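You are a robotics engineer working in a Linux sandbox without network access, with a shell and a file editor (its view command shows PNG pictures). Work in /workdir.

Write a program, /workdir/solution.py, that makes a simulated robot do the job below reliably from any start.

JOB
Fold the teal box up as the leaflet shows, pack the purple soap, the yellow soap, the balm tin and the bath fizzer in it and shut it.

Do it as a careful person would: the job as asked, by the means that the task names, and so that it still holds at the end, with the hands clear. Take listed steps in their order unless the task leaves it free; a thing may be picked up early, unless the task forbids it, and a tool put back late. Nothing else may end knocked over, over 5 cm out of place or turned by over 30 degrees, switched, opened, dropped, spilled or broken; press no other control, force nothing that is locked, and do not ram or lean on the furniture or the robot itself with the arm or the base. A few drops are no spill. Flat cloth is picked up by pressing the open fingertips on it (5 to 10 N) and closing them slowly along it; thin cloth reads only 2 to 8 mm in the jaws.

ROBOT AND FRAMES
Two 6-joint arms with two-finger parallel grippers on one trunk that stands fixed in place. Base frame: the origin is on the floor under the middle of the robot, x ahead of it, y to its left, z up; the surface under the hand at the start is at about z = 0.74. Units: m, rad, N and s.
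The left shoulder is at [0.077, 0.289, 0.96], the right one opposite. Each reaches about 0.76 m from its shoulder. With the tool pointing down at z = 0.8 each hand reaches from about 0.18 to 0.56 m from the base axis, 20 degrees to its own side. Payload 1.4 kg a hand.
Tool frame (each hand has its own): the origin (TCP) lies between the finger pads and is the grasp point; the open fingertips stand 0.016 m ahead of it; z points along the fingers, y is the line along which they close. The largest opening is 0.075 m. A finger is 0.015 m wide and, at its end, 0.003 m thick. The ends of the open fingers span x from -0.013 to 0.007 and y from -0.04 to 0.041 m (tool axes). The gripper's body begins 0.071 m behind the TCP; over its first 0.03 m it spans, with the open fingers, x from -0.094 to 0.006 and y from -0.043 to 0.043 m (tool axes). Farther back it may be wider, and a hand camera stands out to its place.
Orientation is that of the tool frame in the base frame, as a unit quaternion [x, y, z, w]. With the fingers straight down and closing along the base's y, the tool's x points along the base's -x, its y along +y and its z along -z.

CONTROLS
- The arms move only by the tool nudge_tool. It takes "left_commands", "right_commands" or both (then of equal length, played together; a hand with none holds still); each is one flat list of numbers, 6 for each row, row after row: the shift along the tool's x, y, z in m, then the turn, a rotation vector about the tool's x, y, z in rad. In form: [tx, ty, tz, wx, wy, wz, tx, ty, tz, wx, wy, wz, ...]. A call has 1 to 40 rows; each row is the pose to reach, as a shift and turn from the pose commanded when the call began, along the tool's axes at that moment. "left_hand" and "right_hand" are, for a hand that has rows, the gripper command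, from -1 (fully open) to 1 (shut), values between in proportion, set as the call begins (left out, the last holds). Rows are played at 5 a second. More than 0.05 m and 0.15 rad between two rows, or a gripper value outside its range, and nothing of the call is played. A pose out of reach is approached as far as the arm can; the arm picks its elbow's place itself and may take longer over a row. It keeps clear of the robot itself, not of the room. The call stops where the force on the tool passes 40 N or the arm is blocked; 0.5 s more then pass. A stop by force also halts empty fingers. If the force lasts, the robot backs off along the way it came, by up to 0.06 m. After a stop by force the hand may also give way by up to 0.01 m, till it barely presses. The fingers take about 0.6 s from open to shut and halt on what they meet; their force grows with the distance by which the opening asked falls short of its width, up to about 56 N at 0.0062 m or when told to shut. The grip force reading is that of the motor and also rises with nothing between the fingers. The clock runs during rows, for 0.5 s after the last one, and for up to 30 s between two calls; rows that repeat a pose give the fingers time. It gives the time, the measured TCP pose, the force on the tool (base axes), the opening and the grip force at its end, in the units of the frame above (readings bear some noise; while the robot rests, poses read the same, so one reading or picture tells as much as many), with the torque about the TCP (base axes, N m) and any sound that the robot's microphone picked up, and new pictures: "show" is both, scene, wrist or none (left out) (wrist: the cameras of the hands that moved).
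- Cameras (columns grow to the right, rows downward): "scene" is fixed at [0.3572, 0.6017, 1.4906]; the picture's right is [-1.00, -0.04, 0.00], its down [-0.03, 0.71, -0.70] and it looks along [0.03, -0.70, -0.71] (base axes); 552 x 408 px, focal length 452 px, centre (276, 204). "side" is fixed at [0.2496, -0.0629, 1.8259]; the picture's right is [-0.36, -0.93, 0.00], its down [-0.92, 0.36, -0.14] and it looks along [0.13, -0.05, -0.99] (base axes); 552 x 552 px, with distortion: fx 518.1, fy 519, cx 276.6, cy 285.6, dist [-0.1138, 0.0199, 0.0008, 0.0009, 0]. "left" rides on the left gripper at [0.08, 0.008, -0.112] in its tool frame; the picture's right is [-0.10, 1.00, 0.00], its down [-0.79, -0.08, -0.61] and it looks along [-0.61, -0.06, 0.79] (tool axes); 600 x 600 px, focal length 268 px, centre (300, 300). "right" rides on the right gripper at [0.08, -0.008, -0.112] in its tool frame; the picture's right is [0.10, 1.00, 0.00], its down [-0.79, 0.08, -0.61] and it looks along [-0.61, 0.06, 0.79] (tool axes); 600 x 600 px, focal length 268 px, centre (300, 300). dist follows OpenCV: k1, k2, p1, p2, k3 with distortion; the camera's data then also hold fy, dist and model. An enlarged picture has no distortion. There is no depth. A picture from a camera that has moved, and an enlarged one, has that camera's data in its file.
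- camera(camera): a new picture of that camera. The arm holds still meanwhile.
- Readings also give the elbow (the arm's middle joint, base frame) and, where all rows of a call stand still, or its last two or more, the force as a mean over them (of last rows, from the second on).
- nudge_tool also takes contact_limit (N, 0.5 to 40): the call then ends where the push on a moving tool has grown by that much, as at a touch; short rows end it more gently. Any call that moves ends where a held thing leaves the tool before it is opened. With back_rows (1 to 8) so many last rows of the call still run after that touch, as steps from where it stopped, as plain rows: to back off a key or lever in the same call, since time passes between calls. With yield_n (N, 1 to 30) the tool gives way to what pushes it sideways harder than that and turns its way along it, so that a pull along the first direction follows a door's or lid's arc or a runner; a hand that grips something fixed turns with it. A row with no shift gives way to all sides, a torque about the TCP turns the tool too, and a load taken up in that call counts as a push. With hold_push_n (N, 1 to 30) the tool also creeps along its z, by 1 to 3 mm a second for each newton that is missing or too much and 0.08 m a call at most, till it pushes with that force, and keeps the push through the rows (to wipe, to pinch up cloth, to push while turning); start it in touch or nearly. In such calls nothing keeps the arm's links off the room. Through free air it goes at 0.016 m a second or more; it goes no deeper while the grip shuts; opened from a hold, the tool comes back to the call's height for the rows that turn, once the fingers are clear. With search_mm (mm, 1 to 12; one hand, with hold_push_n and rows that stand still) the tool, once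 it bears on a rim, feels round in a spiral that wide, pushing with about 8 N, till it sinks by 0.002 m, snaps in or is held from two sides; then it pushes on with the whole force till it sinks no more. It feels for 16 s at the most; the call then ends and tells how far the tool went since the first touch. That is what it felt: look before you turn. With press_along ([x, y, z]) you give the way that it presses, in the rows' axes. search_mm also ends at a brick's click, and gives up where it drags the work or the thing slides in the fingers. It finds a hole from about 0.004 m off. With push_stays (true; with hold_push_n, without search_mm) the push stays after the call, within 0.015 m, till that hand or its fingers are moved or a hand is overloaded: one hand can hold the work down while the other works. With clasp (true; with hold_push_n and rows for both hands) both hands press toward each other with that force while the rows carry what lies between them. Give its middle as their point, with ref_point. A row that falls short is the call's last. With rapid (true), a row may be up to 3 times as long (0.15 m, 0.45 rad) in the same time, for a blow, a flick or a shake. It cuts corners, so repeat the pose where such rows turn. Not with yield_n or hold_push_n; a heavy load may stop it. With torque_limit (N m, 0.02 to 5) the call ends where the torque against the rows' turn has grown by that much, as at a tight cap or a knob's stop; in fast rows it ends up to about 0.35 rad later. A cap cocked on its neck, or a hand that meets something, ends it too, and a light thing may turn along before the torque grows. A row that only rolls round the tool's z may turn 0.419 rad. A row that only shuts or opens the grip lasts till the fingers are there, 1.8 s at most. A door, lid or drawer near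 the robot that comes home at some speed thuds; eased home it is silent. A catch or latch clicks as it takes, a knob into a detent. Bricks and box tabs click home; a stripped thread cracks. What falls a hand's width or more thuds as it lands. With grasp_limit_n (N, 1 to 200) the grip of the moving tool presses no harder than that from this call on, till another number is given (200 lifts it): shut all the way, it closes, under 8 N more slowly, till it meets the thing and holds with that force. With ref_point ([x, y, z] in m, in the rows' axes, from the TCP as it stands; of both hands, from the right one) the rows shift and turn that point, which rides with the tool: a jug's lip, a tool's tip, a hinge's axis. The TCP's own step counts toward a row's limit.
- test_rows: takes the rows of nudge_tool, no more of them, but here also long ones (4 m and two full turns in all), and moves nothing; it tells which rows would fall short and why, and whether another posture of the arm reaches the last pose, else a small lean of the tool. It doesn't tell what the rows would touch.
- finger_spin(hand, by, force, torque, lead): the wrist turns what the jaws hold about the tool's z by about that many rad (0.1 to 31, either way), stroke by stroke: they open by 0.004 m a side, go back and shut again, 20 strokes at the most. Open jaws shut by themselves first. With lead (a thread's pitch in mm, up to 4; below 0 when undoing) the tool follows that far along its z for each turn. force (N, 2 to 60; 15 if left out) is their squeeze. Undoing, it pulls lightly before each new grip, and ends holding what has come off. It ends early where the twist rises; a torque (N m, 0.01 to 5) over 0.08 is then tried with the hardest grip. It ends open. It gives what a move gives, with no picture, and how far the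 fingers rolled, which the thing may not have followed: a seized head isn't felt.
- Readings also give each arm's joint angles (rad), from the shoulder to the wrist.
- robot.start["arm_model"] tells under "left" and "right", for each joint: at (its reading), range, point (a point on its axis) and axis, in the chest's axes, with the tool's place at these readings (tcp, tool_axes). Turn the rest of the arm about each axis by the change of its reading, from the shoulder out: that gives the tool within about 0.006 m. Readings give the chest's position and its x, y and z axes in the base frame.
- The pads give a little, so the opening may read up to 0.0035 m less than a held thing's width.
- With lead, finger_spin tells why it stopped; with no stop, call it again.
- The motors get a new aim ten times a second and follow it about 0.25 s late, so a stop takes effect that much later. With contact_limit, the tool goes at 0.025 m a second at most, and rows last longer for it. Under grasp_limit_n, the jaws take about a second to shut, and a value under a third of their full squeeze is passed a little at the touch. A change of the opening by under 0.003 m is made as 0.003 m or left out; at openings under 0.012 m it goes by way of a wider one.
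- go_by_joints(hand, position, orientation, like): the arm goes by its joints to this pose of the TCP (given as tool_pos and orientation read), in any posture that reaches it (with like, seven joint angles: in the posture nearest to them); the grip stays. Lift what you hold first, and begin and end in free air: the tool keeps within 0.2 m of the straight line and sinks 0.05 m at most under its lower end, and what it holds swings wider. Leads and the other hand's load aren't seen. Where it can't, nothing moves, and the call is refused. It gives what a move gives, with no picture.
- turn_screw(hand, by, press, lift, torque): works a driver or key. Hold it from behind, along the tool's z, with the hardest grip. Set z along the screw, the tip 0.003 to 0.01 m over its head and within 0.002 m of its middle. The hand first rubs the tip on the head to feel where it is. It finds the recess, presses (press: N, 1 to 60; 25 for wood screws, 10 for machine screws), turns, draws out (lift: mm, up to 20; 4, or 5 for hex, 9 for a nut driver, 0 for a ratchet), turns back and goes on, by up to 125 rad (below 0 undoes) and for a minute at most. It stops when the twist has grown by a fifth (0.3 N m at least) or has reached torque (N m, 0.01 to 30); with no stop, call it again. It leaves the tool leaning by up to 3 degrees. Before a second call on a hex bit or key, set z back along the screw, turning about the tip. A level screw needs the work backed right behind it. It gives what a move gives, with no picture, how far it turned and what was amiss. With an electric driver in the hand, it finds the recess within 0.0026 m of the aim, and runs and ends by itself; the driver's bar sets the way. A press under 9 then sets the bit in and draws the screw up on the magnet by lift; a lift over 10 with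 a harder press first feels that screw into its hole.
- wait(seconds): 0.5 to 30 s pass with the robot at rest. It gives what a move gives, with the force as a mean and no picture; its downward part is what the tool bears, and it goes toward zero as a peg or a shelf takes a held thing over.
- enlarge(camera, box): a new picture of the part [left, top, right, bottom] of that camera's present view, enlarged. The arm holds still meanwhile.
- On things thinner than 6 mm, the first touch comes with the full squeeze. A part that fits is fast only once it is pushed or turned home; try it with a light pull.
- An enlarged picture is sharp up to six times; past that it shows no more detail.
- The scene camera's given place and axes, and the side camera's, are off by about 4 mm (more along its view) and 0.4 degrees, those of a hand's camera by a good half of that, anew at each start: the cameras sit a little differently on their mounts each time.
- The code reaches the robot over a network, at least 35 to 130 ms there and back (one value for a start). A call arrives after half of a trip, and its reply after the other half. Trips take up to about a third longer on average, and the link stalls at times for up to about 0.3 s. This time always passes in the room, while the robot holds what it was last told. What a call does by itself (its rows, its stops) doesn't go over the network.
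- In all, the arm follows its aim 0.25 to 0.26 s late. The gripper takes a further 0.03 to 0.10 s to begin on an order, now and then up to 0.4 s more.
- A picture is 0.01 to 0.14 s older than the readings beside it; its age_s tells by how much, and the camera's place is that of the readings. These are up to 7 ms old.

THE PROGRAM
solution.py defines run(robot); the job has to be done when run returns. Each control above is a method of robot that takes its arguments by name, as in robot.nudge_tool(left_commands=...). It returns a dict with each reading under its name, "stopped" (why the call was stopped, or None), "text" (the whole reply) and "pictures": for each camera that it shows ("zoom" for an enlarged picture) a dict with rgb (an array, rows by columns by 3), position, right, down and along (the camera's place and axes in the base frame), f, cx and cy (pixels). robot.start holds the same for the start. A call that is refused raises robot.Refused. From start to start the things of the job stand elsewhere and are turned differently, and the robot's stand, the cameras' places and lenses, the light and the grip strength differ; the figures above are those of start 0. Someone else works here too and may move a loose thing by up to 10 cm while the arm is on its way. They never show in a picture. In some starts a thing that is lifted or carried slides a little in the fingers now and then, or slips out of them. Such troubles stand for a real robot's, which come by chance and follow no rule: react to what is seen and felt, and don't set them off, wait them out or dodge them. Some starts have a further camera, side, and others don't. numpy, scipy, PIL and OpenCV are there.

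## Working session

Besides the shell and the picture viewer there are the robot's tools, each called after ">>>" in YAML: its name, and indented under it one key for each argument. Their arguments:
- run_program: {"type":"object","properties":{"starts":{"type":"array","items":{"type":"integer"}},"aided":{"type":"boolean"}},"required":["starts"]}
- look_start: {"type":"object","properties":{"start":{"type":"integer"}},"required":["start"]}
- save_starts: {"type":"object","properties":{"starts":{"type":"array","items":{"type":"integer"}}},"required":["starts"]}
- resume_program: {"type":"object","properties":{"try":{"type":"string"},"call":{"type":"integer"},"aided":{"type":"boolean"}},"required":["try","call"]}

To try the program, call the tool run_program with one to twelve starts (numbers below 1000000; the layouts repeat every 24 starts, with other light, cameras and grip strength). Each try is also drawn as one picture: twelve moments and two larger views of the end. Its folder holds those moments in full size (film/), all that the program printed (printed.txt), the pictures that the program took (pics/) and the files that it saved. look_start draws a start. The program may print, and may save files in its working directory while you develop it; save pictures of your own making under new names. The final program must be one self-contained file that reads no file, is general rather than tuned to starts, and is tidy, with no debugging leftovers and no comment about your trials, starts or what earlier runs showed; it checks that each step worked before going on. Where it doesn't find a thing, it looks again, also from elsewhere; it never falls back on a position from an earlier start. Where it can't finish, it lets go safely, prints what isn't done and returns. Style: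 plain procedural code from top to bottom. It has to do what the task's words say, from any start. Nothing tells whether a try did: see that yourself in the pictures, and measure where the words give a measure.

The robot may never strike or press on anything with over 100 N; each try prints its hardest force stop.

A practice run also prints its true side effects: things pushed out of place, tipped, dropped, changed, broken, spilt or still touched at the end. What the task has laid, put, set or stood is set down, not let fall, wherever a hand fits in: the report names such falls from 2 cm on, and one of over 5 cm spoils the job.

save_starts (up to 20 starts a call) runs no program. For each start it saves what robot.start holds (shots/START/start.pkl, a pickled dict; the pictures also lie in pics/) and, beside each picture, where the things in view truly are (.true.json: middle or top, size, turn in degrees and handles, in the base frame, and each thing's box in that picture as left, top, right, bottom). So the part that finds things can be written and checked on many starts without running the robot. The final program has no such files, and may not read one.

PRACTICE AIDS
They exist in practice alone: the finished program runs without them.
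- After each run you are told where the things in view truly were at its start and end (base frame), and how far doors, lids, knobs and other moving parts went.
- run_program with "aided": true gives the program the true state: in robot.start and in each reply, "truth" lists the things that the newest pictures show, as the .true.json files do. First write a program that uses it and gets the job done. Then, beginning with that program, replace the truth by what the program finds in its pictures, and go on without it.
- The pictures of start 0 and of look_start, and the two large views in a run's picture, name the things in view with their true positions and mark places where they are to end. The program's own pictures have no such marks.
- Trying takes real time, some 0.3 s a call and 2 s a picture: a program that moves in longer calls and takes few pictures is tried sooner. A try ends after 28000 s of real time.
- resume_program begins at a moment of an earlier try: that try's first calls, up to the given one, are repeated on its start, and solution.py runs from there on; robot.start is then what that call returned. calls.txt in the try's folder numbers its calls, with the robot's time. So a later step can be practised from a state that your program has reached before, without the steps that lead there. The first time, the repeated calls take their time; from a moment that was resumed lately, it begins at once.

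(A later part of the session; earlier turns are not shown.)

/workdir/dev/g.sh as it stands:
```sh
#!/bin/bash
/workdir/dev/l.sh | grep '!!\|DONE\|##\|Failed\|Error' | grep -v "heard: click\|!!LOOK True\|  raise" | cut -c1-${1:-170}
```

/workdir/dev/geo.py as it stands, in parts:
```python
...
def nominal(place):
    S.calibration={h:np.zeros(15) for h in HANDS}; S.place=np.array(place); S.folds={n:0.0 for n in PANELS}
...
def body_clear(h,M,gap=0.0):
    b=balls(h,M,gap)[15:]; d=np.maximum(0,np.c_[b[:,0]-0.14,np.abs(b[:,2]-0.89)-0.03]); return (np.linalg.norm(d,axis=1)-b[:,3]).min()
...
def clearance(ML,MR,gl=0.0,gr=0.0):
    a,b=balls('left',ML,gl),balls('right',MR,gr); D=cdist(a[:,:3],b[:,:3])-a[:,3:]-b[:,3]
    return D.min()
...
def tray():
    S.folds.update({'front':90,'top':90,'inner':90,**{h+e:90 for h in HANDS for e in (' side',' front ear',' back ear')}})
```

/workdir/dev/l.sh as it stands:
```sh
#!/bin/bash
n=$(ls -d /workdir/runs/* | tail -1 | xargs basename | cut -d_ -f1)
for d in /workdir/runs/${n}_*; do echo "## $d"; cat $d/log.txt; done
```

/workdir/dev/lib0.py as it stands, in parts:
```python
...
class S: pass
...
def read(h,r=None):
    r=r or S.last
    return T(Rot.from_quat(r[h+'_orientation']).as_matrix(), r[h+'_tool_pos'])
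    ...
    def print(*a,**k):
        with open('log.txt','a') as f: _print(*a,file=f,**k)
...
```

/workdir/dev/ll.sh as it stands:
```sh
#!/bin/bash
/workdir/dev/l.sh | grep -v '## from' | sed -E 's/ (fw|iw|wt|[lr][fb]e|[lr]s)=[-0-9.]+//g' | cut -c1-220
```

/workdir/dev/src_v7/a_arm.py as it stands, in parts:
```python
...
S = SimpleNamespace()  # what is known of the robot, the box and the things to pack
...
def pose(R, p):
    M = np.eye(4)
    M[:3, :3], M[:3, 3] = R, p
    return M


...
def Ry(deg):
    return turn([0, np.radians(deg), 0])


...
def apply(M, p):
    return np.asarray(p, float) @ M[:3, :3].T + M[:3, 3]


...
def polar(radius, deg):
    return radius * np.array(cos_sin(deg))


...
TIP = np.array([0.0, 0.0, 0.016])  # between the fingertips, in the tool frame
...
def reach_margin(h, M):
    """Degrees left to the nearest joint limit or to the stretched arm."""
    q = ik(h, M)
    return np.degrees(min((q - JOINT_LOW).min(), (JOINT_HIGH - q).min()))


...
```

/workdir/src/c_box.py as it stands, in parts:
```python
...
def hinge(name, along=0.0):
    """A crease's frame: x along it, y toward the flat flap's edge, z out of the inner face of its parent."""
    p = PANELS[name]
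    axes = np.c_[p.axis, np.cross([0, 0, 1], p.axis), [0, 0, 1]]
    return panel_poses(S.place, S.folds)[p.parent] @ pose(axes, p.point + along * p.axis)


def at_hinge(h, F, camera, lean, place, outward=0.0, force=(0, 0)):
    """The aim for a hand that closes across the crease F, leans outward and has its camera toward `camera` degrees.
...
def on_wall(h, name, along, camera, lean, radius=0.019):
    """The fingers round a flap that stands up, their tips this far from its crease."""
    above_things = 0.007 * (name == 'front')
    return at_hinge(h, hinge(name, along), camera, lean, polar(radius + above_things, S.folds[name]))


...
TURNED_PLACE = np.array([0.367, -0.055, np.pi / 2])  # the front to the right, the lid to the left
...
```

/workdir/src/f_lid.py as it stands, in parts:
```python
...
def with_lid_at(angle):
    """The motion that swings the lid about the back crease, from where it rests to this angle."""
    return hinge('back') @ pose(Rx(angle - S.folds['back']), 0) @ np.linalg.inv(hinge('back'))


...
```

```bash
cd /workdir; dev/g.sh | cut -c1-200
```

```text
## /workdir/runs/173_start179
818 !!STOP 570 None ["ar as the arm can: row 1 (row 1: the arm can't take that pose from this posture; short by 0.0 m and 0.052 rad)"]
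818 !! 570 left hand out of reach, approached as far as the arm can: row 1 (row 1: the arm can't take that pose from this posture; short by 0.0 m and 0.052 rad)
819 !!FAILED fold_wing ['right'] a move was cut short
855 !!FAILED fold_wing ['right'] the right wing is not between the fingers
889 !!FAILED fold_wing ['right'] the right wing is not between the fingers
923 !!FAILED fold_wing ['right'] the right wing is not between the fingers
    clear_table(); fold_tray(); pack_things(); shut_lid(); ALL('end'); LOG('DONE')
<run_path>.Failed: the right wing is not between the fingers
## /workdir/runs/173_start180
30 !!FAILED park ['bath fizzer'] the bath fizzer is not where it was seen
192 !!STOP 175 stopped in row 4 (left hand): the force on the tool passed its limit at 40 N (the readings are from after the stop); the commanded pose is now the measured
192 !! 175 stops so far: 1, the hardest at 40 N
192 !! 175 stopped in row 4 (left hand): the force on the tool passed its limit at 40 N (the readings are from after the stop); the commanded pose is now the measured one
193 !!FAILED crease_side ['left'] a move was cut short
193 !! 176 stops so far: 1, the hardest at 40 N
194 !! 177 stops so far: 1, the hardest at 40 N
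195 !! 178 stops so far: 1, the hardest at 40 N
197 !! 179 stops so far: 1, the hardest at 40 N
200 !! 182 stops so far: 1, the hardest at 40 N
201 !! 185 stops so far: 1, the hardest at 40 N
202 !! 186 stops so far: 1, the hardest at 40 N
204 !! 188 stops so far: 1, the hardest at 40 N
205 !! 189 stops so far: 1, the hardest at 40 N
206 !! 190 stops so far: 1, the hardest at 40 N
207 !! 191 stops so far: 1, the hardest at 40 N
209 !! 192 stops so far: 1, the hardest at 40 N
211 !! 193 stops so far: 1, the hardest at 40 N
213 !! 195 stops so far: 1, the hardest at 40 N
214 !! 196 stops so far: 1, the hardest at 40 N
216 !! 197 stops so far: 1, the hardest at 40 N
217 !! 199 stops so far: 1, the hardest at 40 N
219 !! 202 stops so far: 1, the hardest at 40 N
221 !! 203 stops so far: 1, the hardest at 40 N
222 !! 205 stops so far: 1, the hardest at 40 N
224 !! 206 stops so far: 1, the hardest at 40 N
225 !! 207 stops so far: 1, the hardest at 40 N
226 !! 208 stops so far: 1, the hardest at 40 N
228 !! 209 stops so far: 1, the hardest at 40 N
230 !! 210 stops so far: 1, the hardest at 40 N
232 !! 212 stops so far: 1, the hardest at 40 N
234 !! 213 stops so far: 1, the hardest at 40 N
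235 !! 214 stops so far: 1, the hardest at 40 N
236 !! 216 stops so far: 1, the hardest at 40 N
238 !! 219 stops so far: 1, the hardest at 40 N
241 !! 220 stops so far: 1, the hardest at 40 N
242 !! 221 stops so far: 1, the hardest at 40 N
245 !! 222 stops so far: 1, the hardest at 40 N
246 !! 224 stops so far: 1, the hardest at 40 N
250 !! 226 stops so far: 1, the hardest at 40 N
251 !! 228 stops so far: 1, the hardest at 40 N
252 !! 230 stops so far: 1, the hardest at 40 N
254 !! 232 stops so far: 1, the hardest at 40 N
262 !! 233 stops so far: 1, the hardest at 40 N
266 !! 237 stops so far: 1, the hardest at 40 N
268 !! 240 stops so far: 1, the hardest at 40 N
269 !! 243 stops so far: 1, the hardest at 40 N
271 !! 244 stops so far: 1, the hardest at 40 N
273 !! 246 stops so far: 1, the hardest at 40 N
274 !! 247 stops so far: 1, the hardest at 40 N
275 !! 248 stops so far: 1, the hardest at 40 N
276 !! 249 stops so far: 1, the hardest at 40 N
279 !! 250 stops so far: 1, the hardest at 40 N
280 !! 251 stops so far: 1, the hardest at 40 N
282 !! 253 stops so far: 1, the hardest at 40 N
285 !! 254 stops so far: 1, the hardest at 40 N
286 !! 255 stops so far: 1, the hardest at 40 N
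287 !! 257 stops so far: 1, the hardest at 40 N
289 !! 260 stops so far: 1, the hardest at 40 N
291 !! 261 stops so far: 1, the hardest at 40 N
293 !! 262 stops so far: 1, the hardest at 40 N
295 !! 263 stops so far: 1, the hardest at 40 N
296 !! 265 stops so far: 1, the hardest at 40 N
300 !! 267 stops so far: 1, the hardest at 40 N
301 !! 269 stops so far: 1, the hardest at 40 N
303 !! 271 stops so far: 1, the hardest at 40 N
312 !! 272 stops so far: 1, the hardest at 40 N
314 !! 276 stops so far: 1, the hardest at 40 N
318 !! 279 stops so far: 1, the hardest at 40 N
320 !! 280 stops so far: 1, the hardest at 40 N
323 !! 281 stops so far: 1, the hardest at 40 N
326 !! 282 stops so far: 1, the hardest at 40 N
327 !! 283 stops so far: 1, the hardest at 40 N
334 !! 284 stops so far: 1, the hardest at 40 N
339 !! 285 stops so far: 1, the hardest at 40 N
342 !! 286 stops so far: 1, the hardest at 40 N
347 !! 287 stops so far: 1, the hardest at 40 N
348 !! 288 stops so far: 1, the hardest at 40 N
352 !! 289 stops so far: 1, the hardest at 40 N
357 !! 290 stops so far: 1, the hardest at 40 N
359 !! 291 stops so far: 1, the hardest at 40 N
361 !! 292 stops so far: 1, the hardest at 40 N
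367 !! 298 stops so far: 1, the hardest at 40 N
370 !! 301 stops so far: 1, the hardest at 40 N
372 !! 302 stops so far: 1, the hardest at 40 N
374 !! 303 stops so far: 1, the hardest at 40 N
376 !! 304 stops so far: 1, the hardest at 40 N
378 !! 305 stops so far: 1, the hardest at 40 N
386 !! 306 stops so far: 1, the hardest at 40 N
390 !! 307 stops so far: 1, the hardest at 40 N
393 !! 308 stops so far: 1, the hardest at 40 N
398 !! 309 stops so far: 1, the hardest at 40 N
399 !! 310 stops so far: 1, the hardest at 40 N
403 !! 311 stops so far: 1, the hardest at 40 N
408 !! 312 stops so far: 1, the hardest at 40 N
410 !! 313 stops so far: 1, the hardest at 40 N
412 !! 314 stops so far: 1, the hardest at 40 N
418 !! 320 stops so far: 1, the hardest at 40 N
420 !! 323 stops so far: 1, the hardest at 40 N
422 !! 324 stops so far: 1, the hardest at 40 N
424 !! 325 stops so far: 1, the hardest at 40 N
426 !! 326 stops so far: 1, the hardest at 40 N
429 !! 327 stops so far: 1, the hardest at 40 N
436 !! 328 stops so far: 1, the hardest at 40 N
437 !! 329 stops so far: 1, the hardest at 40 N
438 !! 330 stops so far: 1, the hardest at 40 N
439 !! 331 stops so far: 1, the hardest at 40 N
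443 !! 334 stops so far: 1, the hardest at 40 N
445 !! 335 stops so far: 1, the hardest at 40 N
449 !! 336 stops so far: 1, the hardest at 40 N
450 !! 337 stops so far: 1, the hardest at 40 N
454 !! 338 stops so far: 1, the hardest at 40 N
456 !! 339 stops so far: 1, the hardest at 40 N
459 !! 340 stops so far: 1, the hardest at 40 N
461 !! 342 stops so far: 1, the hardest at 40 N
463 !! 343 stops so far: 1, the hardest at 40 N
466 !! 344 stops so far: 1, the hardest at 40 N
467 !! 345 stops so far: 1, the hardest at 40 N
468 !! 346 stops so far: 1, the hardest at 40 N
472 !! 349 stops so far: 1, the hardest at 40 N
473 !! 352 stops so far: 1, the hardest at 40 N
476 !! 353 stops so far: 1, the hardest at 40 N
477 !! 354 stops so far: 1, the hardest at 40 N
480 !! 355 stops so far: 1, the hardest at 40 N
481 !! 356 stops so far: 1, the hardest at 40 N
482 !! 357 stops so far: 1, the hardest at 40 N
484 !! 359 stops so far: 1, the hardest at 40 N
490 !! 361 stops so far: 1, the hardest at 40 N
492 !! 363 stops so far: 1, the hardest at 40 N
496 !! 365 stops so far: 1, the hardest at 40 N
501 !! 366 stops so far: 1, the hardest at 40 N
502 !! 367 stops so far: 1, the hardest at 40 N
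504 !! 368 stops so far: 1, the hardest at 40 N
506 !! 374 stops so far: 1, the hardest at 40 N
508 !! 377 stops so far: 1, the hardest at 40 N
510 !! 378 stops so far: 1, the hardest at 40 N
514 !! 379 stops so far: 1, the hardest at 40 N
516 !! 381 stops so far: 1, the hardest at 40 N
517 !! 382 stops so far: 1, the hardest at 40 N
518 !! 383 stops so far: 1, the hardest at 40 N
519 !! 385 stops so far: 1, the hardest at 40 N
523 !! 387 stops so far: 1, the hardest at 40 N
525 !! 389 stops so far: 1, the hardest at 40 N
528 !! 391 stops so far: 1, the hardest at 40 N
529 !! 392 stops so far: 1, the hardest at 40 N
530 !! 393 stops so far: 1, the hardest at 40 N
531 !! 394 stops so far: 1, the hardest at 40 N
532 !! 396 stops so far: 1, the hardest at 40 N
534 !! 397 stops so far: 1, the hardest at 40 N
535 !! 398 stops so far: 1, the hardest at 40 N
537 !! 400 stops so far: 1, the hardest at 40 N
538 !! 401 stops so far: 1, the hardest at 40 N
542 !! 403 stops so far: 1, the hardest at 40 N
544 !! 404 stops so far: 1, the hardest at 40 N
545 !! 405 stops so far: 1, the hardest at 40 N
546 !! 406 stops so far: 1, the hardest at 40 N
547 !! 407 stops so far: 1, the hardest at 40 N
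548 !! 408 stops so far: 1, the hardest at 40 N
551 !! 410 stops so far: 1, the hardest at 40 N
553 !! 411 stops so far: 1, the hardest at 40 N
553 !! 412 stops so far: 1, the hardest at 40 N
556 !! 414 stops so far: 1, the hardest at 40 N
558 !! 415 stops so far: 1, the hardest at 40 N
559 !! 416 stops so far: 1, the hardest at 40 N
562 !! 417 stops so far: 1, the hardest at 40 N
564 !! 420 stops so far: 1, the hardest at 40 N
565 !! 423 stops so far: 1, the hardest at 40 N
567 !! 425 stops so far: 1, the hardest at 40 N
570 !! 427 stops so far: 1, the hardest at 40 N
571 !! 429 stops so far: 1, the hardest at 40 N
572 !! 430 stops so far: 1, the hardest at 40 N
572 !! 431 stops so far: 1, the hardest at 40 N
574 !! 432 stops so far: 1, the hardest at 40 N
577 !! 433 stops so far: 1, the hardest at 40 N
583 !! 434 stops so far: 1, the hardest at 40 N
584 !! 435 stops so far: 1, the hardest at 40 N
586 !! 436 stops so far: 1, the hardest at 40 N
587 !! 437 stops so far: 1, the hardest at 40 N
588 !! 439 stops so far: 1, the hardest at 40 N
591 !! 442 stops so far: 1, the hardest at 40 N
592 !! 445 stops so far: 1, the hardest at 40 N
594 !! 447 stops so far: 1, the hardest at 40 N
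597 !!FAILED pack ['yellow soap'] the yellow soap is not where it was seen
597 !! 449 stops so far: 1, the hardest at 40 N
598 !! 450 stops so far: 1, the hardest at 40 N
599 !! 451 stops so far: 1, the hardest at 40 N
600 !! 452 stops so far: 1, the hardest at 40 N
604 !! 455 stops so far: 1, the hardest at 40 N
606 !! 458 stops so far: 1, the hardest at 40 N
608 !! 461 stops so far: 1, the hardest at 40 N
609 !! 464 stops so far: 1, the hardest at 40 N
611 !! 466 stops so far: 1, the hardest at 40 N
614 !! 468 stops so far: 1, the hardest at 40 N
615 !! 470 stops so far: 1, the hardest at 40 N
616 !! 471 stops so far: 1, the hardest at 40 N
617 !! 472 stops so far: 1, the hardest at 40 N
621 !! 473 stops so far: 1, the hardest at 40 N
627 !! 474 stops so far: 1, the hardest at 40 N
629 !! 475 stops so far: 1, the hardest at 40 N
630 !! 476 stops so far: 1, the hardest at 40 N
632 !! 477 stops so far: 1, the hardest at 40 N
633 !! 479 stops so far: 1, the hardest at 40 N
635 !! 482 stops so far: 1, the hardest at 40 N
636 !! 485 stops so far: 1, the hardest at 40 N
638 !! 487 stops so far: 1, the hardest at 40 N
641 !! 489 stops so far: 1, the hardest at 40 N
642 !! 491 stops so far: 1, the hardest at 40 N
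643 !! 492 stops so far: 1, the hardest at 40 N
644 !! 493 stops so far: 1, the hardest at 40 N
647 !! 494 stops so far: 1, the hardest at 40 N
653 !! 495 stops so far: 1, the hardest at 40 N
655 !! 496 stops so far: 1, the hardest at 40 N
656 !! 497 stops so far: 1, the hardest at 40 N
657 !! 498 stops so far: 1, the hardest at 40 N
658 !! 500 stops so far: 1, the hardest at 40 N
661 !! 503 stops so far: 1, the hardest at 40 N
662 !! 506 stops so far: 1, the hardest at 40 N
664 !! 508 stops so far: 1, the hardest at 40 N
666 !! 510 stops so far: 1, the hardest at 40 N
667 !! 512 stops so far: 1, the hardest at 40 N
668 !! 513 stops so far: 1, the hardest at 40 N
670 !! 514 stops so far: 1, the hardest at 40 N
671 !! 515 stops so far: 1, the hardest at 40 N
674 !! 516 stops so far: 1, the hardest at 40 N
679 !! 517 stops so far: 1, the hardest at 40 N
681 !! 518 stops so far: 1, the hardest at 40 N
682 !! 519 stops so far: 1, the hardest at 40 N
684 !! 520 stops so far: 1, the hardest at 40 N
685 !! 522 stops so far: 1, the hardest at 40 N
687 !! 525 stops so far: 1, the hardest at 40 N
688 !! 528 stops so far: 1, the hardest at 40 N
690 !! 529 stops so far: 1, the hardest at 40 N
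691 !! 531 stops so far: 1, the hardest at 40 N
693 !! 532 stops so far: 1, the hardest at 40 N
694 !! 533 stops so far: 1, the hardest at 40 N
695 !! 534 stops so far: 1, the hardest at 40 N
697 !! 535 stops so far: 1, the hardest at 40 N
698 !! 536 stops so far: 1, the hardest at 40 N
700 !! 538 stops so far: 1, the hardest at 40 N
702 !! 539 stops so far: 1, the hardest at 40 N
704 !! 540 stops so far: 1, the hardest at 40 N
705 !! 542 stops so far: 1, the hardest at 40 N
707 !! 545 stops so far: 1, the hardest at 40 N
708 !! 548 stops so far: 1, the hardest at 40 N
711 !! 549 stops so far: 1, the hardest at 40 N
714 !! 550 stops so far: 1, the hardest at 40 N
716 !! 551 stops so far: 1, the hardest at 40 N
718 !! 552 stops so far: 1, the hardest at 40 N
723 !! 554 stops so far: 1, the hardest at 40 N
726 !! 555 stops so far: 1, the hardest at 40 N
728 !! 556 stops so far: 1, the hardest at 40 N
731 !! 557 stops so far: 1, the hardest at 40 N
733 !! 558 stops so far: 1, the hardest at 40 N
734 !! 559 stops so far: 1, the hardest at 40 N
736 !! 565 stops so far: 1, the hardest at 40 N
738 !! 568 stops so far: 1, the hardest at 40 N
740 !! 569 stops so far: 1, the hardest at 40 N
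741 !! 570 stops so far: 1, the hardest at 40 N
742 !! 571 stops so far: 1, the hardest at 40 N
745 !! 572 stops so far: 1, the hardest at 40 N
747 !! 573 stops so far: 1, the hardest at 40 N
748 !! 574 stops so far: 1, the hardest at 40 N
749 !! 580 stops so far: 1, the hardest at 40 N
752 !! 581 stops so far: 1, the hardest at 40 N
757 !! 582 stops so far: 1, the hardest at 40 N
760 !! 586 stops so far: 1, the hardest at 40 N
764 !! 587 stops so far: 1, the hardest at 40 N
765 !! 588 stops so far: 1, the hardest at 40 N
766 !! 589 stops so far: 1, the hardest at 40 N
767 !! 590 stops so far: 1, the hardest at 40 N
768 !! 591 stops so far: 1, the hardest at 40 N
771 !! 597 stops so far: 1, the hardest at 40 N
772 !! 600 stops so far: 1, the hardest at 40 N
774 !! 601 stops so far: 1, the hardest at 40 N
775 !! 602 stops so far: 1, the hardest at 40 N
777 !! 603 stops so far: 1, the hardest at 40 N
779 !! 604 stops so far: 1, the hardest at 40 N
782 !! 605 stops so far: 1, the hardest at 40 N
782 !! 606 stops so far: 1, the hardest at 40 N
783 !! 612 stops so far: 1, the hardest at 40 N
789 !! 613 stops so far: 1, the hardest at 40 N
791 !! 614 stops so far: 1, the hardest at 40 N
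793 !! 615 stops so far: 1, the hardest at 40 N
794 !! 616 stops so far: 1, the hardest at 40 N
795 !! 617 stops so far: 1, the hardest at 40 N
796 !! 618 stops so far: 1, the hardest at 40 N
798 !! 620 stops so far: 1, the hardest at 40 N
805 !! 621 stops so far: 1, the hardest at 40 N
826 !! 623 stops so far: 1, the hardest at 40 N
830 !! 624 stops so far: 1, the hardest at 40 N
< truncated lines 302-764 >
...1, the hardest at 40 N
491 !! 334 stops so far: 1, the hardest at 40 N
492 !! 335 stops so far: 1, the hardest at 40 N
494 !! 336 stops so far: 1, the hardest at 40 N
497 !! 339 stops so far: 1, the hardest at 40 N
498 !! 342 stops so far: 1, the hardest at 40 N
500 !! 344 stops so far: 1, the hardest at 40 N
503 !! 346 stops so far: 1, the hardest at 40 N
504 !! 348 stops so far: 1, the hardest at 40 N
505 !! 349 stops so far: 1, the hardest at 40 N
506 !! 350 stops so far: 1, the hardest at 40 N
510 !! 351 stops so far: 1, the hardest at 40 N
516 !! 352 stops so far: 1, the hardest at 40 N
517 !! 353 stops so far: 1, the hardest at 40 N
519 !! 354 stops so far: 1, the hardest at 40 N
520 !! 355 stops so far: 1, the hardest at 40 N
522 !! 357 stops so far: 1, the hardest at 40 N
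524 !! 360 stops so far: 1, the hardest at 40 N
526 !! 363 stops so far: 1, the hardest at 40 N
527 !! 365 stops so far: 1, the hardest at 40 N
531 !! 367 stops so far: 1, the hardest at 40 N
532 !! 369 stops so far: 1, the hardest at 40 N
533 !! 370 stops so far: 1, the hardest at 40 N
534 !! 371 stops so far: 1, the hardest at 40 N
538 !! 372 stops so far: 1, the hardest at 40 N
544 !! 373 stops so far: 1, the hardest at 40 N
546 !! 374 stops so far: 1, the hardest at 40 N
547 !! 375 stops so far: 1, the hardest at 40 N
548 !! 376 stops so far: 1, the hardest at 40 N
549 !! 378 stops so far: 1, the hardest at 40 N
551 !! 381 stops so far: 1, the hardest at 40 N
553 !! 384 stops so far: 1, the hardest at 40 N
554 !! 386 stops so far: 1, the hardest at 40 N
558 !! 388 stops so far: 1, the hardest at 40 N
559 !! 390 stops so far: 1, the hardest at 40 N
560 !! 391 stops so far: 1, the hardest at 40 N
561 !! 392 stops so far: 1, the hardest at 40 N
562 !! 393 stops so far: 1, the hardest at 40 N
566 !! 394 stops so far: 1, the hardest at 40 N
572 !! 395 stops so far: 1, the hardest at 40 N
574 !! 396 stops so far: 1, the hardest at 40 N
575 !! 397 stops so far: 1, the hardest at 40 N
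576 !! 398 stops so far: 1, the hardest at 40 N
577 !! 400 stops so far: 1, the hardest at 40 N
580 !! 403 stops so far: 1, the hardest at 40 N
581 !! 406 stops so far: 1, the hardest at 40 N
583 !! 408 stops so far: 1, the hardest at 40 N
586 !! 410 stops so far: 1, the hardest at 40 N
587 !! 412 stops so far: 1, the hardest at 40 N
588 !! 413 stops so far: 1, the hardest at 40 N
589 !! 414 stops so far: 1, the hardest at 40 N
592 !! 415 stops so far: 1, the hardest at 40 N
597 !! 416 stops so far: 1, the hardest at 40 N
599 !! 417 stops so far: 1, the hardest at 40 N
600 !! 418 stops so far: 1, the hardest at 40 N
601 !! 419 stops so far: 1, the hardest at 40 N
603 !! 421 stops so far: 1, the hardest at 40 N
605 !! 424 stops so far: 1, the hardest at 40 N
606 !! 427 stops so far: 1, the hardest at 40 N
608 !! 428 stops so far: 1, the hardest at 40 N
610 !! 430 stops so far: 1, the hardest at 40 N
611 !! 431 stops so far: 1, the hardest at 40 N
612 !! 432 stops so far: 1, the hardest at 40 N
613 !! 433 stops so far: 1, the hardest at 40 N
615 !! 434 stops so far: 1, the hardest at 40 N
617 !! 435 stops so far: 1, the hardest at 40 N
618 !! 437 stops so far: 1, the hardest at 40 N
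620 !! 438 stops so far: 1, the hardest at 40 N
622 !! 439 stops so far: 1, the hardest at 40 N
623 !! 441 stops so far: 1, the hardest at 40 N
625 !! 444 stops so far: 1, the hardest at 40 N
627 !! 447 stops so far: 1, the hardest at 40 N
630 !! 448 stops so far: 1, the hardest at 40 N
633 !! 449 stops so far: 1, the hardest at 40 N
635 !! 450 stops so far: 1, the hardest at 40 N
637 !! 451 stops so far: 1, the hardest at 40 N
641 !! 453 stops so far: 1, the hardest at 40 N
645 !! 454 stops so far: 1, the hardest at 40 N
647 !! 455 stops so far: 1, the hardest at 40 N
650 !! 456 stops so far: 1, the hardest at 40 N
651 !! 457 stops so far: 1, the hardest at 40 N
652 !! 458 stops so far: 1, the hardest at 40 N
655 !! 464 stops so far: 1, the hardest at 40 N
657 !! 467 stops so far: 1, the hardest at 40 N
659 !! 468 stops so far: 1, the hardest at 40 N
660 !! 469 stops so far: 1, the hardest at 40 N
662 !! 470 stops so far: 1, the hardest at 40 N
664 !! 471 stops so far: 1, the hardest at 40 N
666 !! 472 stops so far: 1, the hardest at 40 N
667 !! 473 stops so far: 1, the hardest at 40 N
668 !! 479 stops so far: 1, the hardest at 40 N
671 !! 480 stops so far: 1, the hardest at 40 N
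676 !! 481 stops so far: 1, the hardest at 40 N
680 !! 485 stops so far: 1, the hardest at 40 N
683 !! 486 stops so far: 1, the hardest at 40 N
685 !! 487 stops so far: 1, the hardest at 40 N
686 !! 488 stops so far: 1, the hardest at 40 N
687 !! 489 stops so far: 1, the hardest at 40 N
688 !! 490 stops so far: 1, the hardest at 40 N
691 !! 496 stops so far: 1, the hardest at 40 N
693 !! 499 stops so far: 1, the hardest at 40 N
695 !! 500 stops so far: 1, the hardest at 40 N
696 !! 501 stops so far: 1, the hardest at 40 N
698 !! 502 stops so far: 1, the hardest at 40 N
700 !! 503 stops so far: 1, the hardest at 40 N
702 !! 504 stops so far: 1, the hardest at 40 N
703 !! 505 stops so far: 1, the hardest at 40 N
704 !! 511 stops so far: 1, the hardest at 40 N
710 !! 512 stops so far: 1, the hardest at 40 N
712 !! 513 stops so far: 1, the hardest at 40 N
714 !! 514 stops so far: 1, the hardest at 40 N
715 !! 515 stops so far: 1, the hardest at 40 N
716 !! 516 stops so far: 1, the hardest at 40 N
717 !! 517 stops so far: 1, the hardest at 40 N
719 !! 519 stops so far: 1, the hardest at 40 N
727 !! 520 stops so far: 1, the hardest at 40 N
747 !! 522 stops so far: 1, the hardest at 40 N
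751 !! 523 stops so far: 1, the hardest at 40 N
753 !! 524 stops so far: 1, the hardest at 40 N
754 !! 525 stops so far: 1, the hardest at 40 N
756 !! 526 stops so far: 1, the hardest at 40 N
757 !! 527 stops so far: 1, the hardest at 40 N
760 !! 533 stops so far: 1, the hardest at 40 N
762 !! 536 stops so far: 1, the hardest at 40 N
764 !! 537 stops so far: 1, the hardest at 40 N
766 !! 538 stops so far: 1, the hardest at 40 N
767 !! 539 stops so far: 1, the hardest at 40 N
770 !! 540 stops so far: 1, the hardest at 40 N
772 !! 541 stops so far: 1, the hardest at 40 N
773 !! 542 stops so far: 1, the hardest at 40 N
774 !! 548 stops so far: 1, the hardest at 40 N
776 !! 549 stops so far: 1, the hardest at 40 N
778 !! 550 stops so far: 1, the hardest at 40 N
780 !! 551 stops so far: 1, the hardest at 40 N
781 !! 552 stops so far: 1, the hardest at 40 N
782 !! 553 stops so far: 1, the hardest at 40 N
783 !! 554 stops so far: 1, the hardest at 40 N
785 !! 556 stops so far: 1, the hardest at 40 N
793 !! 557 stops so far: 1, the hardest at 40 N
813 !! 559 stops so far: 1, the hardest at 40 N
817 !! 560 stops so far: 1, the hardest at 40 N
819 !! 561 stops so far: 1, the hardest at 40 N
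820 !! 562 stops so far: 1, the hardest at 40 N
821 !! 563 stops so far: 1, the hardest at 40 N
822 !! 564 stops so far: 1, the hardest at 40 N
826 !! 570 stops so far: 1, the hardest at 40 N
828 !! 573 stops so far: 1, the hardest at 40 N
830 !! 574 stops so far: 1, the hardest at 40 N
831 !! 575 stops so far: 1, the hardest at 40 N
833 !! 576 stops so far: 1, the hardest at 40 N
835 !! 577 stops so far: 1, the hardest at 40 N
838 !! 578 stops so far: 1, the hardest at 40 N
839 !! 579 stops so far: 1, the hardest at 40 N
840 !! 585 stops so far: 1, the hardest at 40 N
844 !! 586 stops so far: 1, the hardest at 40 N
845 !! 587 stops so far: 1, the hardest at 40 N
846 !! 588 stops so far: 1, the hardest at 40 N
851 !! 589 stops so far: 1, the hardest at 40 N
854 !! 591 stops so far: 1, the hardest at 40 N
857 !! 592 stops so far: 1, the hardest at 40 N
859 !! 593 stops so far: 1, the hardest at 40 N
860 !! 594 stops so far: 1, the hardest at 40 N
861 !! 595 stops so far: 1, the hardest at 40 N
863 !! 596 stops so far: 1, the hardest at 40 N
864 !! 602 stops so far: 1, the hardest at 40 N
867 !! 605 stops so far: 1, the hardest at 40 N
868 !! 611 stops so far: 1, the hardest at 40 N
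870 !! 614 stops so far: 1, the hardest at 40 N
873 !! 615 stops so far: 1, the hardest at 40 N
876 !! 616 stops so far: 1, the hardest at 40 N
881 !! 617 stops so far: 1, the hardest at 40 N
882 !! 618 stops so far: 1, the hardest at 40 N
883 !! 619 stops so far: 1, the hardest at 40 N
884 !! 620 stops so far: 1, the hardest at 40 N
885 !! 621 stops so far: 1, the hardest at 40 N
886 !! 622 stops so far: 1, the hardest at 40 N
889 !! 623 stops so far: 1, the hardest at 40 N
890 !! 626 stops so far: 1, the hardest at 40 N
893 !! 627 stops so far: 1, the hardest at 40 N
896 !! 629 stops so far: 1, the hardest at 40 N
900 !! 630 stops so far: 1, the hardest at 40 N
902 !! 631 stops so far: 1, the hardest at 40 N
903 !! 633 stops so far: 1, the hardest at 40 N
904 !! 635 stops so far: 1, the hardest at 40 N
906 !! 637 stops so far: 1, the hardest at 40 N
907 !! 639 stops so far: 1, the hardest at 40 N
908 !! 641 stops so far: 1, the hardest at 40 N
910 !! 643 stops so far: 1, the hardest at 40 N
915 !! 645 stops so far: 1, the hardest at 40 N
917 !! 646 stops so far: 1, the hardest at 40 N
918 !! 647 stops so far: 1, the hardest at 40 N
918 !! 648 stops so far: 1, the hardest at 40 N
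919 !! 649 stops so far: 1, the hardest at 40 N
920 !! 651 stops so far: 1, the hardest at 40 N
929 !! 652 stops so far: 1, the hardest at 40 N
931 !! 653 stops so far: 1, the hardest at 40 N
934 !! 654 stops so far: 1, the hardest at 40 N
936 !! 657 stops so far: 1, the hardest at 40 N
938 !! 663 stops so far: 1, the hardest at 40 N
940 !! 664 stops so far: 1, the hardest at 40 N
941 !! 665 stops so far: 1, the hardest at 40 N
944 !! 666 stops so far: 1, the hardest at 40 N
945 !! 667 stops so far: 1, the hardest at 40 N
946 !! 668 stops so far: 1, the hardest at 40 N
946 !! 669 stops so far: 1, the hardest at 40 N
947 !! 671 stops so far: 1, the hardest at 40 N
956 !! 672 stops so far: 1, the hardest at 40 N
958 !! 673 stops so far: 1, the hardest at 40 N
959 !! 676 stops so far: 1, the hardest at 40 N
961 DONE
## /workdir/runs/173_start187
968 DONE
## /workdir/runs/173_start188
454 !!FAILED crease_front [] the front wall could not be creased
1062 DONE
## /workdir/runs/173_start189
668 !!STOP 496 None ['roached as far as the arm can: row 21 (row 21: the arm would meet the other arm; short by 0.005 m and 0.0 rad)']
668 !! 496 left hand out of reach, approached as far as the arm can: row 21 (row 21: the arm would meet the other arm; short by 0.005 m and 0.0 rad)
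673 !!FAILED fold_back [] a move was cut short
673 !!STOP 497 None ['roached as far as the arm can: row 1 (row 1: the arm would meet the other arm; short by 0.014 m and 0.017 rad)']
673 !! 497 right hand out of reach, approached as far as the arm can: row 1 (row 1: the arm would meet the other arm; short by 0.014 m and 0.017 rad)
676 !!STOP 500 None ['roached as far as the arm can: row 1 (row 1: the arm would meet the other arm; short by 0.029 m and 0.017 rad)']
676 !! 500 right hand out of reach, approached as far as the arm can: row 1 (row 1: the arm would meet the other arm; short by 0.029 m and 0.017 rad)
679 !! 503 the right forearm leant on something, up to 8 N
680 !! 504 the right forearm leant on something, up to 9 N
697 !!STOP 523 None ['roached as far as the arm can: row 15 (row 15: the arm would meet the other arm; short by 0.005 m and 0.0 rad)']
697 !! 523 left hand out of reach, approached as far as the arm can: row 15 (row 15: the arm would meet the other arm; short by 0.005 m and 0.0 rad)
701 !!FAILED fold_back [] a move was cut short
703 !!STOP 526 stopped in row 1 (left hand): the arm was blocked (hand on something outside); the commanded pose is now the measured one ['pproached as far as the arm can
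703 !! 526 right hand out of reach, approached as far as the arm can: row 1 (row 1: the arm would meet the other arm; short by 0.011 m and 0.0 rad)
703 !! 526 stops so far: 1
703 !! 526 stopped in row 1 (left hand): the arm was blocked (hand on something outside); the commanded pose is now the measured one
704 !! 527 stops so far: 1
704 !! 528 stops so far: 1
706 !! 529 the right forearm leant on something, up to 6 N
706 !! 529 stops so far: 1
707 !! 530 the right forearm leant on something, up to 7 N
707 !! 530 stops so far: 1
710 !! 533 stops so far: 1
711 !! 536 stops so far: 1
713 !! 537 stops so far: 1
714 !! 538 stops so far: 1
716 !! 539 stops so far: 1
718 !! 540 stops so far: 1
720 !! 541 stops so far: 1
721 !! 542 stops so far: 1
722 !! 548 stops so far: 1
725 !!STOP 549 None ['roached as far as the arm can: row 15 (row 15: the arm would meet the other arm; short by 0.005 m and 0.0 rad)']
725 !! 549 left hand out of reach, approached as far as the arm can: row 15 (row 15: the arm would meet the other arm; short by 0.005 m and 0.0 rad)
725 !! 549 stops so far: 1
728 !!FAILED fold_back [] a move was cut short
728 !!STOP 550 None ['roached as far as the arm can: row 1 (row 1: the arm would meet the other arm; short by 0.015 m and 0.017 rad)']
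728 !! 550 right hand out of reach, approached as far as the arm can: row 1 (row 1: the arm would meet the other arm; short by 0.015 m and 0.017 rad)
728 !! 550 stops so far: 1
729 !! 551 stops so far: 1
730 !! 552 stops so far: 1
731 !!STOP 553 None ['roached as far as the arm can: row 1 (row 1: the arm would meet the other arm; short by 0.028 m and 0.017 rad)']
731 !! 553 right hand out of reach, approached as far as the arm can: row 1 (row 1: the arm would meet the other arm; short by 0.028 m and 0.017 rad)
731 !! 553 stops so far: 1
732 !! 554 stops so far: 1
733 !! 555 stops so far: 1
734 !! 556 the right forearm leant on something, up to 9 N
734 !! 556 stops so far: 1
735 !! 557 the right forearm leant on something, up to 9 N
735 !! 557 stops so far: 1
738 !! 560 stops so far: 1
739 !! 563 stops so far: 1
741 !! 564 stops so far: 1
742 !! 565 stops so far: 1
744 !! 566 stops so far: 1
746 !! 567 stops so far: 1
748 !! 568 stops so far: 1
749 !! 569 stops so far: 1
750 !! 575 stops so far: 1
752 !!STOP 576 None ['roached as far as the arm can: row 15 (row 15: the arm would meet the other arm; short by 0.006 m and 0.0 rad)']
    if S.stops>getattr(S,'max_stops',8): raise RuntimeError('stops')
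RuntimeError: stops
## /workdir/runs/173_start190
921 !!STOP 658 None ["far as the arm can: row 1 (row 1: the arm can't take that pose from this posture; short by 0.0 m and 0.07 rad)"]
921 !! 658 left hand out of reach, approached as far as the arm can: row 1 (row 1: the arm can't take that pose from this posture; short by 0.0 m and 0.07 rad)
923 !!FAILED fold_wing ['right'] a move was cut short
957 !!FAILED fold_wing ['right'] the right wing is not between the fingers
991 !!FAILED fold_wing ['right'] the right wing is not between the fingers
1024 !!FAILED fold_wing ['right'] the right wing is not between the fingers
    clear_table(); fold_tray(); pack_things(); shut_lid(); ALL('end'); LOG('DONE')
<run_path>.Failed: the right wing is not between the fingers
```

```bash
cd /workdir && sed -i "s/^USUAL=.*/USUAL='.*joints allow.*|stops so far.*'/" dev/harness.py && sed -i 's/cat \$d\/log.txt/grep -v "stops so far" $d\/log.txt/' dev/l.sh && dev/g.sh 130 | grep -A14 "start18[1-6]" | grep -v "start189\|^--" | awk '/start187/{exit}1' | head -60; dev/ll.sh | grep -A2 " rolled 0.00" | grep -v "^--" | sed -E 's/\[\[.*//; s/found \[[^]]*\]//; s/bw=[^ ]* //' | paste - - - | cut -c1-230 | head -40
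```

```text
## /workdir/runs/173_start181
99 !!FAILED park ['balm tin'] the balm tin is not where it was seen
550 !!UNSEEN purple soap
553 !!FAILED pack ['purple soap'] the purple soap is not where it was seen
659 !!STOP 472 stopped in row 11 (right hand): the held thing left the tool; the commanded pose is now the measured one []
659 !! 472 stopped in row 11 (right hand): the held thing left the tool; the commanded pose is now the measured one
662 !!FAILED pack ['bath fizzer'] a move was cut short
685 !!STOP 497 stopped in row 15 (right hand): the held thing left the tool; the commanded pose is now the measured one []
685 !! 497 stopped in row 15 (right hand): the held thing left the tool; the commanded pose is now the measured one
690 !!FAILED pack ['bath fizzer'] a move was cut short
744 !!FAILED pack ['bath fizzer'] the bath fizzer is not in the box
798 !!FAILED pack ['bath fizzer'] the bath fizzer is not in the box
1006 !!STOP 742 None ["ar as the arm can: row 1 (row 1: the arm can't take that pose from this posture; short by 0.0 m and 0.052 r
1006 !! 742 left hand out of reach, approached as far as the arm can: row 1 (row 1: the arm can't take that pose from this posture
1008 !!FAILED fold_wing ['left'] a move was cut short
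## /workdir/runs/173_start182
1016 DONE
## /workdir/runs/173_start183
38 !!FAILED park ['bath fizzer'] the bath fizzer is not where it was seen
50 !!FAILED park ['bath fizzer'] the bath fizzer is not where it was seen
529 !!FAILED lock_front [] the inner wall is not between the fingers
1060 DONE
## /workdir/runs/173_start184
78 !!FAILED park ['purple soap'] the purple soap is not where it was seen
784 !!STOP 547 None ["far as the arm can: row 1 (row 1: the arm can't take that pose from this posture; short by 0.0 m and 0.07 ra
784 !! 547 left hand out of reach, approached as far as the arm can: row 1 (row 1: the arm can't take that pose from this posture;
786 !!FAILED fold_wing ['left'] a move was cut short
823 !!FAILED fold_wing ['left'] the left wing is not between the fingers
857 !!FAILED fold_wing ['left'] the left wing is not between the fingers
892 !!FAILED fold_wing ['left'] the left wing is not between the fingers
    clear_table(); fold_tray(); pack_things(); shut_lid(); ALL('end'); LOG('DONE')
<run_path>.Failed: the left wing is not between the fingers
## /workdir/runs/173_start185
696 !!STOP 500 None ['roached as far as the arm can: row 21 (row 21: the arm would meet the other arm; short by 0.004 m and 0.0 ra
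696 !! 500 left hand out of reach, approached as far as the arm can: row 21 (row 21: the arm would meet the other arm; short by 0.
701 !!FAILED fold_back [] a move was cut short
703 !!STOP 503 None ['pproached as far as the arm can: row 1 (row 1: the arm would meet the other arm; short by 0.027 m and 0.0 ra
703 !! 503 right hand out of reach, approached as far as the arm can: row 1 (row 1: the arm would meet the other arm; short by 0.0
706 !!STOP 506 stopped in row 3 (right hand): the arm was blocked (forearm on the other arm); the commanded pose is now the measur
706 !! 506 the right forearm leant on something, up to 11 N
706 !! 506 stopped in row 3 (right hand): the arm was blocked (forearm on the other arm); the commanded pose is now the measured o
710 !! 509 the right forearm leant on something, up to 7 N
711 !! 510 the right forearm leant on something, up to 5 N
730 !!STOP 529 None ['roached as far as the arm can: row 15 (row 15: the arm would meet the other arm; short by 0.004 m and 0.0 ra
730 !! 529 left hand out of reach, approached as far as the arm can: row 15 (row 15: the arm would meet the other arm; short by 0.
733 !!FAILED fold_back [] a move was cut short
736 !!STOP 532 None ['roached as far as the arm can: row 1 (row 1: the arm would meet the other arm; short by 0.027 m and 0.017 ra
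## /workdir/runs/173_start186
96 !!DRIFT right 6.4 0.7
169 !!STOP 140 stopped in row 4 (left hand): the force on the tool passed its limit at 40 N (the readings are from after the stop)
169 !! 140 stopped in row 4 (left hand): the force on the tool passed its limit at 40 N (the readings are from after the stop); th
171 !!FAILED crease_side ['right'] a move was cut short
346 !!DRIFT left 5.5 0.5
961 DONE
751 rolled 0.002 lid=4.1 tuck=-19.4 lw=154.2 rw=? [0.  0.2 1.5] [0.4 0.1 3.7]	764  {'back': 38, 'left wing': 108}	764 wing lw=91.1 tuck=-2.8 
814 rolled 0.002 lid=3.7 tuck=-19.0 lw=? rw=153.4 [-0.  -0.5  0.3] [-0.4  0.3 -4.5]	818 !!STOP 570 None ["ar as the arm can: row 1 (row 1: the arm can't take that pose from this posture; short by 0.0 m and 0.052 rad)"]	818 !! 570 
826 rolled 0.003 lid=3.3 tuck=-17.6 lw=150.8 rw=? [ 1.2 -0.2  2.3] [0.1 1.6 6.3]	839  {'back': 38, 'left wing': 108}	839 wing lw=90.3 tuck=-3.1 
889 rolled 0.002 lid=3.4 tuck=-19.1 lw=? rw=155.2 [-0.2 -0.2  0.3] [-0.3  0.3 -3. ]	901  {'back': 39, 'right wing': 90}	901 wing lw=90.2 rw=92.8 tuck=-4.2 
1002 rolled 0.003 lid=3.2 tuck=-18.3 lw=150.2 rw=? [0.7 0.1 2.3] [0.3 1.  6.7]	1006 !!STOP 742 None ["ar as the arm can: row 1 (row 1: the arm can't take that pose from this posture; short by 0.0 m and 0.052 rad)"]	1006 !! 742 lef
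814 rolled 0.002 lid=4.0 tuck=-19.9 lw=155.2 rw=? [-0.1 -0.3  0.3] [ 0.3 -0.1  3.2]	826  {'back': 38, 'left wing': 108}	826 wing lw=91.2 tuck=-2.8 
876 rolled 0.002 lid=4.5 tuck=-18.5 lw=? rw=156.4 [ 0.5  0.2 -0.3] [-0.1 -0.4 -1.2]	888  {'back': 38, 'right wing': 84}	888 wing lw=91.2 rw=91.4 tuck=-2.8 
859 rolled 0.002 lid=3.7 tuck=-19.7 lw=156.2 rw=? [ 0.2 -0.4 -0.4] [0.3 0.2 2.3]	871  {'back': 39, 'left wing': 108}	871 wing lw=91.4 tuck=-2.8 
921 rolled 0.002 lid=3.6 tuck=-19.2 lw=? rw=153.2 [-0.3  0.1  0.8] [-0.5  0.1 -4. ]	933  {'back': 38, 'right wing': 86}	933 wing lw=91.4 rw=91.8 tuck=-2.8 
780 rolled 0.002 lid=4.3 tuck=-19.9 lw=155.6 rw=? [-0.2  0.   0.4] [ 0.4 -0.2  2.6]	784 !!STOP 547 None ["far as the arm can: row 1 (row 1: the arm can't take that pose from this posture; short by 0.0 m and 0.07 rad)"]	784 !! 547 
862 rolled 0.002 lid=3.7 tuck=-19.5 lw=154.1 rw=? [-0.2 -0.2  0.4] [ 0.5 -0.1  4. ]	874  {'back': 42, 'left wing': 108}	874 wing lw=91.6 tuck=-2.7 
925 rolled 0.002 lid=5.3 tuck=-16.9 lw=? rw=156.4 [ 0.7  0.7 -0.2] [-0.4 -1.2 -1. ]	938  {'back': 40, 'right wing': 83}	938 wing lw=91.6 rw=91.4 tuck=-2.8 
747 rolled 0.003 lid=4.0 tuck=-18.3 lw=152.0 rw=? [ 0.9 -0.4  1.6] [-0.   1.   5.5]	760  {'back': 40, 'left wing': 108}	760 wing lw=91.0 lid=0.6 tuck=-2.8 
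813 rolled 0.002 lid=5.3 tuck=-17.2 lw=? rw=156.4 [ 0.8  0.3 -0.4] [ 0.  -0.7 -1.1]	826  {'back': 39, 'right wing': 85}	826 wing lw=91.0 lid=0.8 rw=91.9 tuck=-2.8 
766 rolled 0.003 lid=3.7 tuck=-18.5 lw=150.5 rw=? [ 0.8 -0.2  2.3] [0.1 0.9 6.6]	778  {'back': 39, 'left wing': 108}	778 wing lw=90.1 tuck=-2.7 
828 rolled 0.002 lid=5.7 tuck=-17.7 lw=? rw=156.8 [ 0.9  0.3 -0.9] [-0.1 -0.8 -0.8]	840  {'back': 37, 'right wing': 83}	840 wing lw=90.0 rw=91.9 tuck=-2.7 
848 rolled 0.002 lid=5.0 tuck=-19.6 lw=155.4 rw=? [ 0.1 -0.3 -0.2] [0.4 0.1 2.7]	861  {'back': 39, 'left wing': 108}	861 wing lw=90.9 tuck=-2.8 
913 rolled 0.002 lid=3.5 tuck=-19.3 lw=? rw=155.5 [ 0.6 -0.4 -0.8] [-0.3  0.  -2.6]	926  {'back': 38, 'right wing': 85}	926 wing lw=90.9 rw=93.1 tuck=-2.8 
854 rolled 0.002 lid=5.1 tuck=-19.5 lw=155.0 rw=? [ 0.2 -0.2  0. ] [0.4 0.4 2.5]	866  {'back': 38, 'left wing': 108}	866 wing lw=91.2 tuck=-2.8 
917 rolled 0.002 lid=4.4 tuck=-19.3 lw=? rw=155.2 [ 0.7 -0.6 -0.7] [-0.2  0.1 -3.4]	921 !!STOP 658 None ["far as the arm can: row 1 (row 1: the arm can't take that pose from this posture; short by 0.0 m and 0.07 rad)"]	921 !! 658 
```

```bash
cd /workdir && cat > dev/w6.py <<'EOF'
exec(open('/workdir/dev/geo.py').read())
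nominal(TURNED_PLACE); tray(); S.folds.update(back=42)
for al in (0.03,-0.03,0.05):
  MR=on_wall('right', 'front', al, 180, -2); print('right',al,apply(MR,TIP),reach_margin('right',MR),body_clear('right',MR))
  for ang in (102,95):
    print(ang,[(lean,round(1000*clearance(M,MR,0.036)),int(reach_margin('left',M))) for lean in (14,22,30,38) for M in [at_hinge('left', hinge('back'), 180, lean, polar(0.19, ang), 0.018)]])
MR=on_wall('right', 'front', 0.03, 180, -2)
F=hinge('tuck')
for angle,lid in np.linspace((0,40),(104,30),7):
    M = at_hinge('left', with_lid_at(lid) @ F, 180, 90 - angle, polar(0.013, angle)); M=M @ pose(Ry(-15), TIP - Ry(-15) @ TIP)
    print(round(angle),round(1000*clearance(M,MR)),int(reach_margin('left',M)),round(1000*body_clear('left',M)))
EOF
python3 dev/w6.py; sed -n 140,334p src/b_see.py | sed -n '1,200p' | grep -n "def " ; sed -n '/^def cover/,/^def calibrate/p' src/b_see.py
```

```text
right 0.03 [ 0.337  -0.1315  0.7673] 47.85307037719271 0.09399999999999999
102 [(14, 13, 14), (22, 26, 24), (30, 32, 34), (38, 38, 43)]
95 [(14, 36, 16), (22, 47, 25), (30, 53, 33), (38, 58, 42)]
right -0.03 [ 0.397  -0.1315  0.7673] 40.30942327130042 0.154
102 [(14, 12, 14), (22, 25, 24), (30, 37, 34), (38, 46, 43)]
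95 [(14, 35, 16), (22, 48, 25), (30, 58, 33), (38, 68, 42)]
right 0.05 [ 0.317  -0.1315  0.7673] 49.94450914718247 0.07399999999999994
102 [(14, 9, 14), (22, 16, 24), (30, 22, 34), (38, 27, 43)]
95 [(14, 29, 16), (22, 36, 25), (30, 42, 33), (38, 47, 42)]
0 250 38 94
17 250 48 98
35 227 53 102
52 195 48 103
69 144 41 100
87 80 31 95
104 25 18 92
4:def find_edges(view, C, poses, reach):
18:    def covered(distance):
43:def upmost(name):
48:def pose_stack(state, hinges):
53:def fit(views, hinges=(), spread=(0.01, 0.01, 0.06), calibrate=None, reaches=(20, 14, 9, 6, 4, 3)):
92:def agreement(views):
100:def search_place(views, reach, swing):
117:def cover(views, folds):
123:def search_folds(views, hinges):
131:def mask_things(view):
146:def locate(views, hinges=()):
167:def mount_error(views):
184:def calibrate(views, yaw):
def cover(views, folds):
    """The pixels of card, less those of background, within the silhouette of the box folded like this."""
    poses = panel_poses(S.place, folds)
    return sum(np.sum(v.vote[silhouette(v, camera_pose(v), poses) > 0]) for v in views)


def search_folds(views, hinges):
    """Coarse search for the angles of these hinges, leaning to the expected ones."""
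    expected = dict(S.folds)
    for name in list(hinges) * min(2, len(hinges)):
        S.folds[name] = max([expected[name], *range(0, upmost(name) + 1, 6)],
                            key=lambda angle: cover(views, {**S.folds, name: angle}) - 1.5 * abs(angle - expected[name]))


def mask_things(view):
    """Take the things to pack and the inside of the tray out of a view, so that they aren't mistaken for the table."""
    shapes = [(THINGS[name].flat * [1.3, 1.4, 1]) @ turn([0, 0, yaw]).T + [x, y, TABLE]
              for name, (x, y, yaw) in S.things.items()]
    if S.folds['inner'] > 45:
        shapes.append(apply(box_frame(), outline(0.14, 0.17, 0.005, (0.022,))))
    inverse = np.linalg.inv(camera_pose(view))
    for points in shapes:
        d = in_front(apply(inverse, np.r_[points, points - [0, 0, 0.02]]))
        if len(d) > 2:
            hull = cv2.convexHull(np.int32(d[:, :2] / d[:, 2:] * view.f + view.centre))
            cv2.fillConvexPoly(view.clear, hull, 0)
    view.vote = np.float32(view.teal > 0.1) - view.clear


def locate(views, hinges=()):
    """Update the box's place and these hinges from the views; False if the model doesn't match them."""
    place, folds, fits = S.place, dict(S.folds), {}
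    for view in views:
        mask_things(view)
    for reach, swing in ((0, 0), (0.06, 0.3), (0.16, 0.8)):
        S.place, S.folds = place, dict(folds)
        if reach:
            search_place(views, reach, swing)
        fit(views, reaches=(20, 14, 9))
        search_folds(views, hinges)
        fit(views, hinges, reaches=(14, 9, 6, 4, 3))
        share, matches = agreement(views), sum(v.matches for v in views)
        if share > 0.95 and matches > 60:
            fits[matches] = S.place, S.folds
            if share > 0.985:
                break
    S.place, S.folds = fits[max(fits)] if fits else (place, folds)
    return bool(fits)


def mount_error(views):
    """How far the camera is from its given place on the hand, judged by where it shows the open fingertips."""
    view = views[0]
    finger = np.mean([v.vote != 0 for v in views], 0) < 0.4
    tips = []
    for u, v in project(view, view.mount, np.array([[0.006, 0.039, 0.016], [0.006, -0.039, 0.016]])).astype(int):
        rows, columns = np.nonzero(finger[v - 12:v + 25, u - 15:u + 15])
        if len(rows) < 60:
            return np.zeros(3)
        tips.append([u - 14.5 + np.average(columns, weights=np.clip(rows[30] + 1 - rows, 0, None)),
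                     v - 11.5 + rows[:30].mean()])
    rays = np.c_[(tips - view.centre) / view.f, [1, 1]] @ view.mount[:3, :3].T
    rays /= rays[:, 2:]
    seen = view.mount[:3, 3] + rays.mean(0) * 0.078 / (rays[0, 1] - rays[1, 1])
    return np.clip([0.0046, -0.0002, 0.0113] - seen, -0.007, 0.007)


def calibrate(views, yaw):
```

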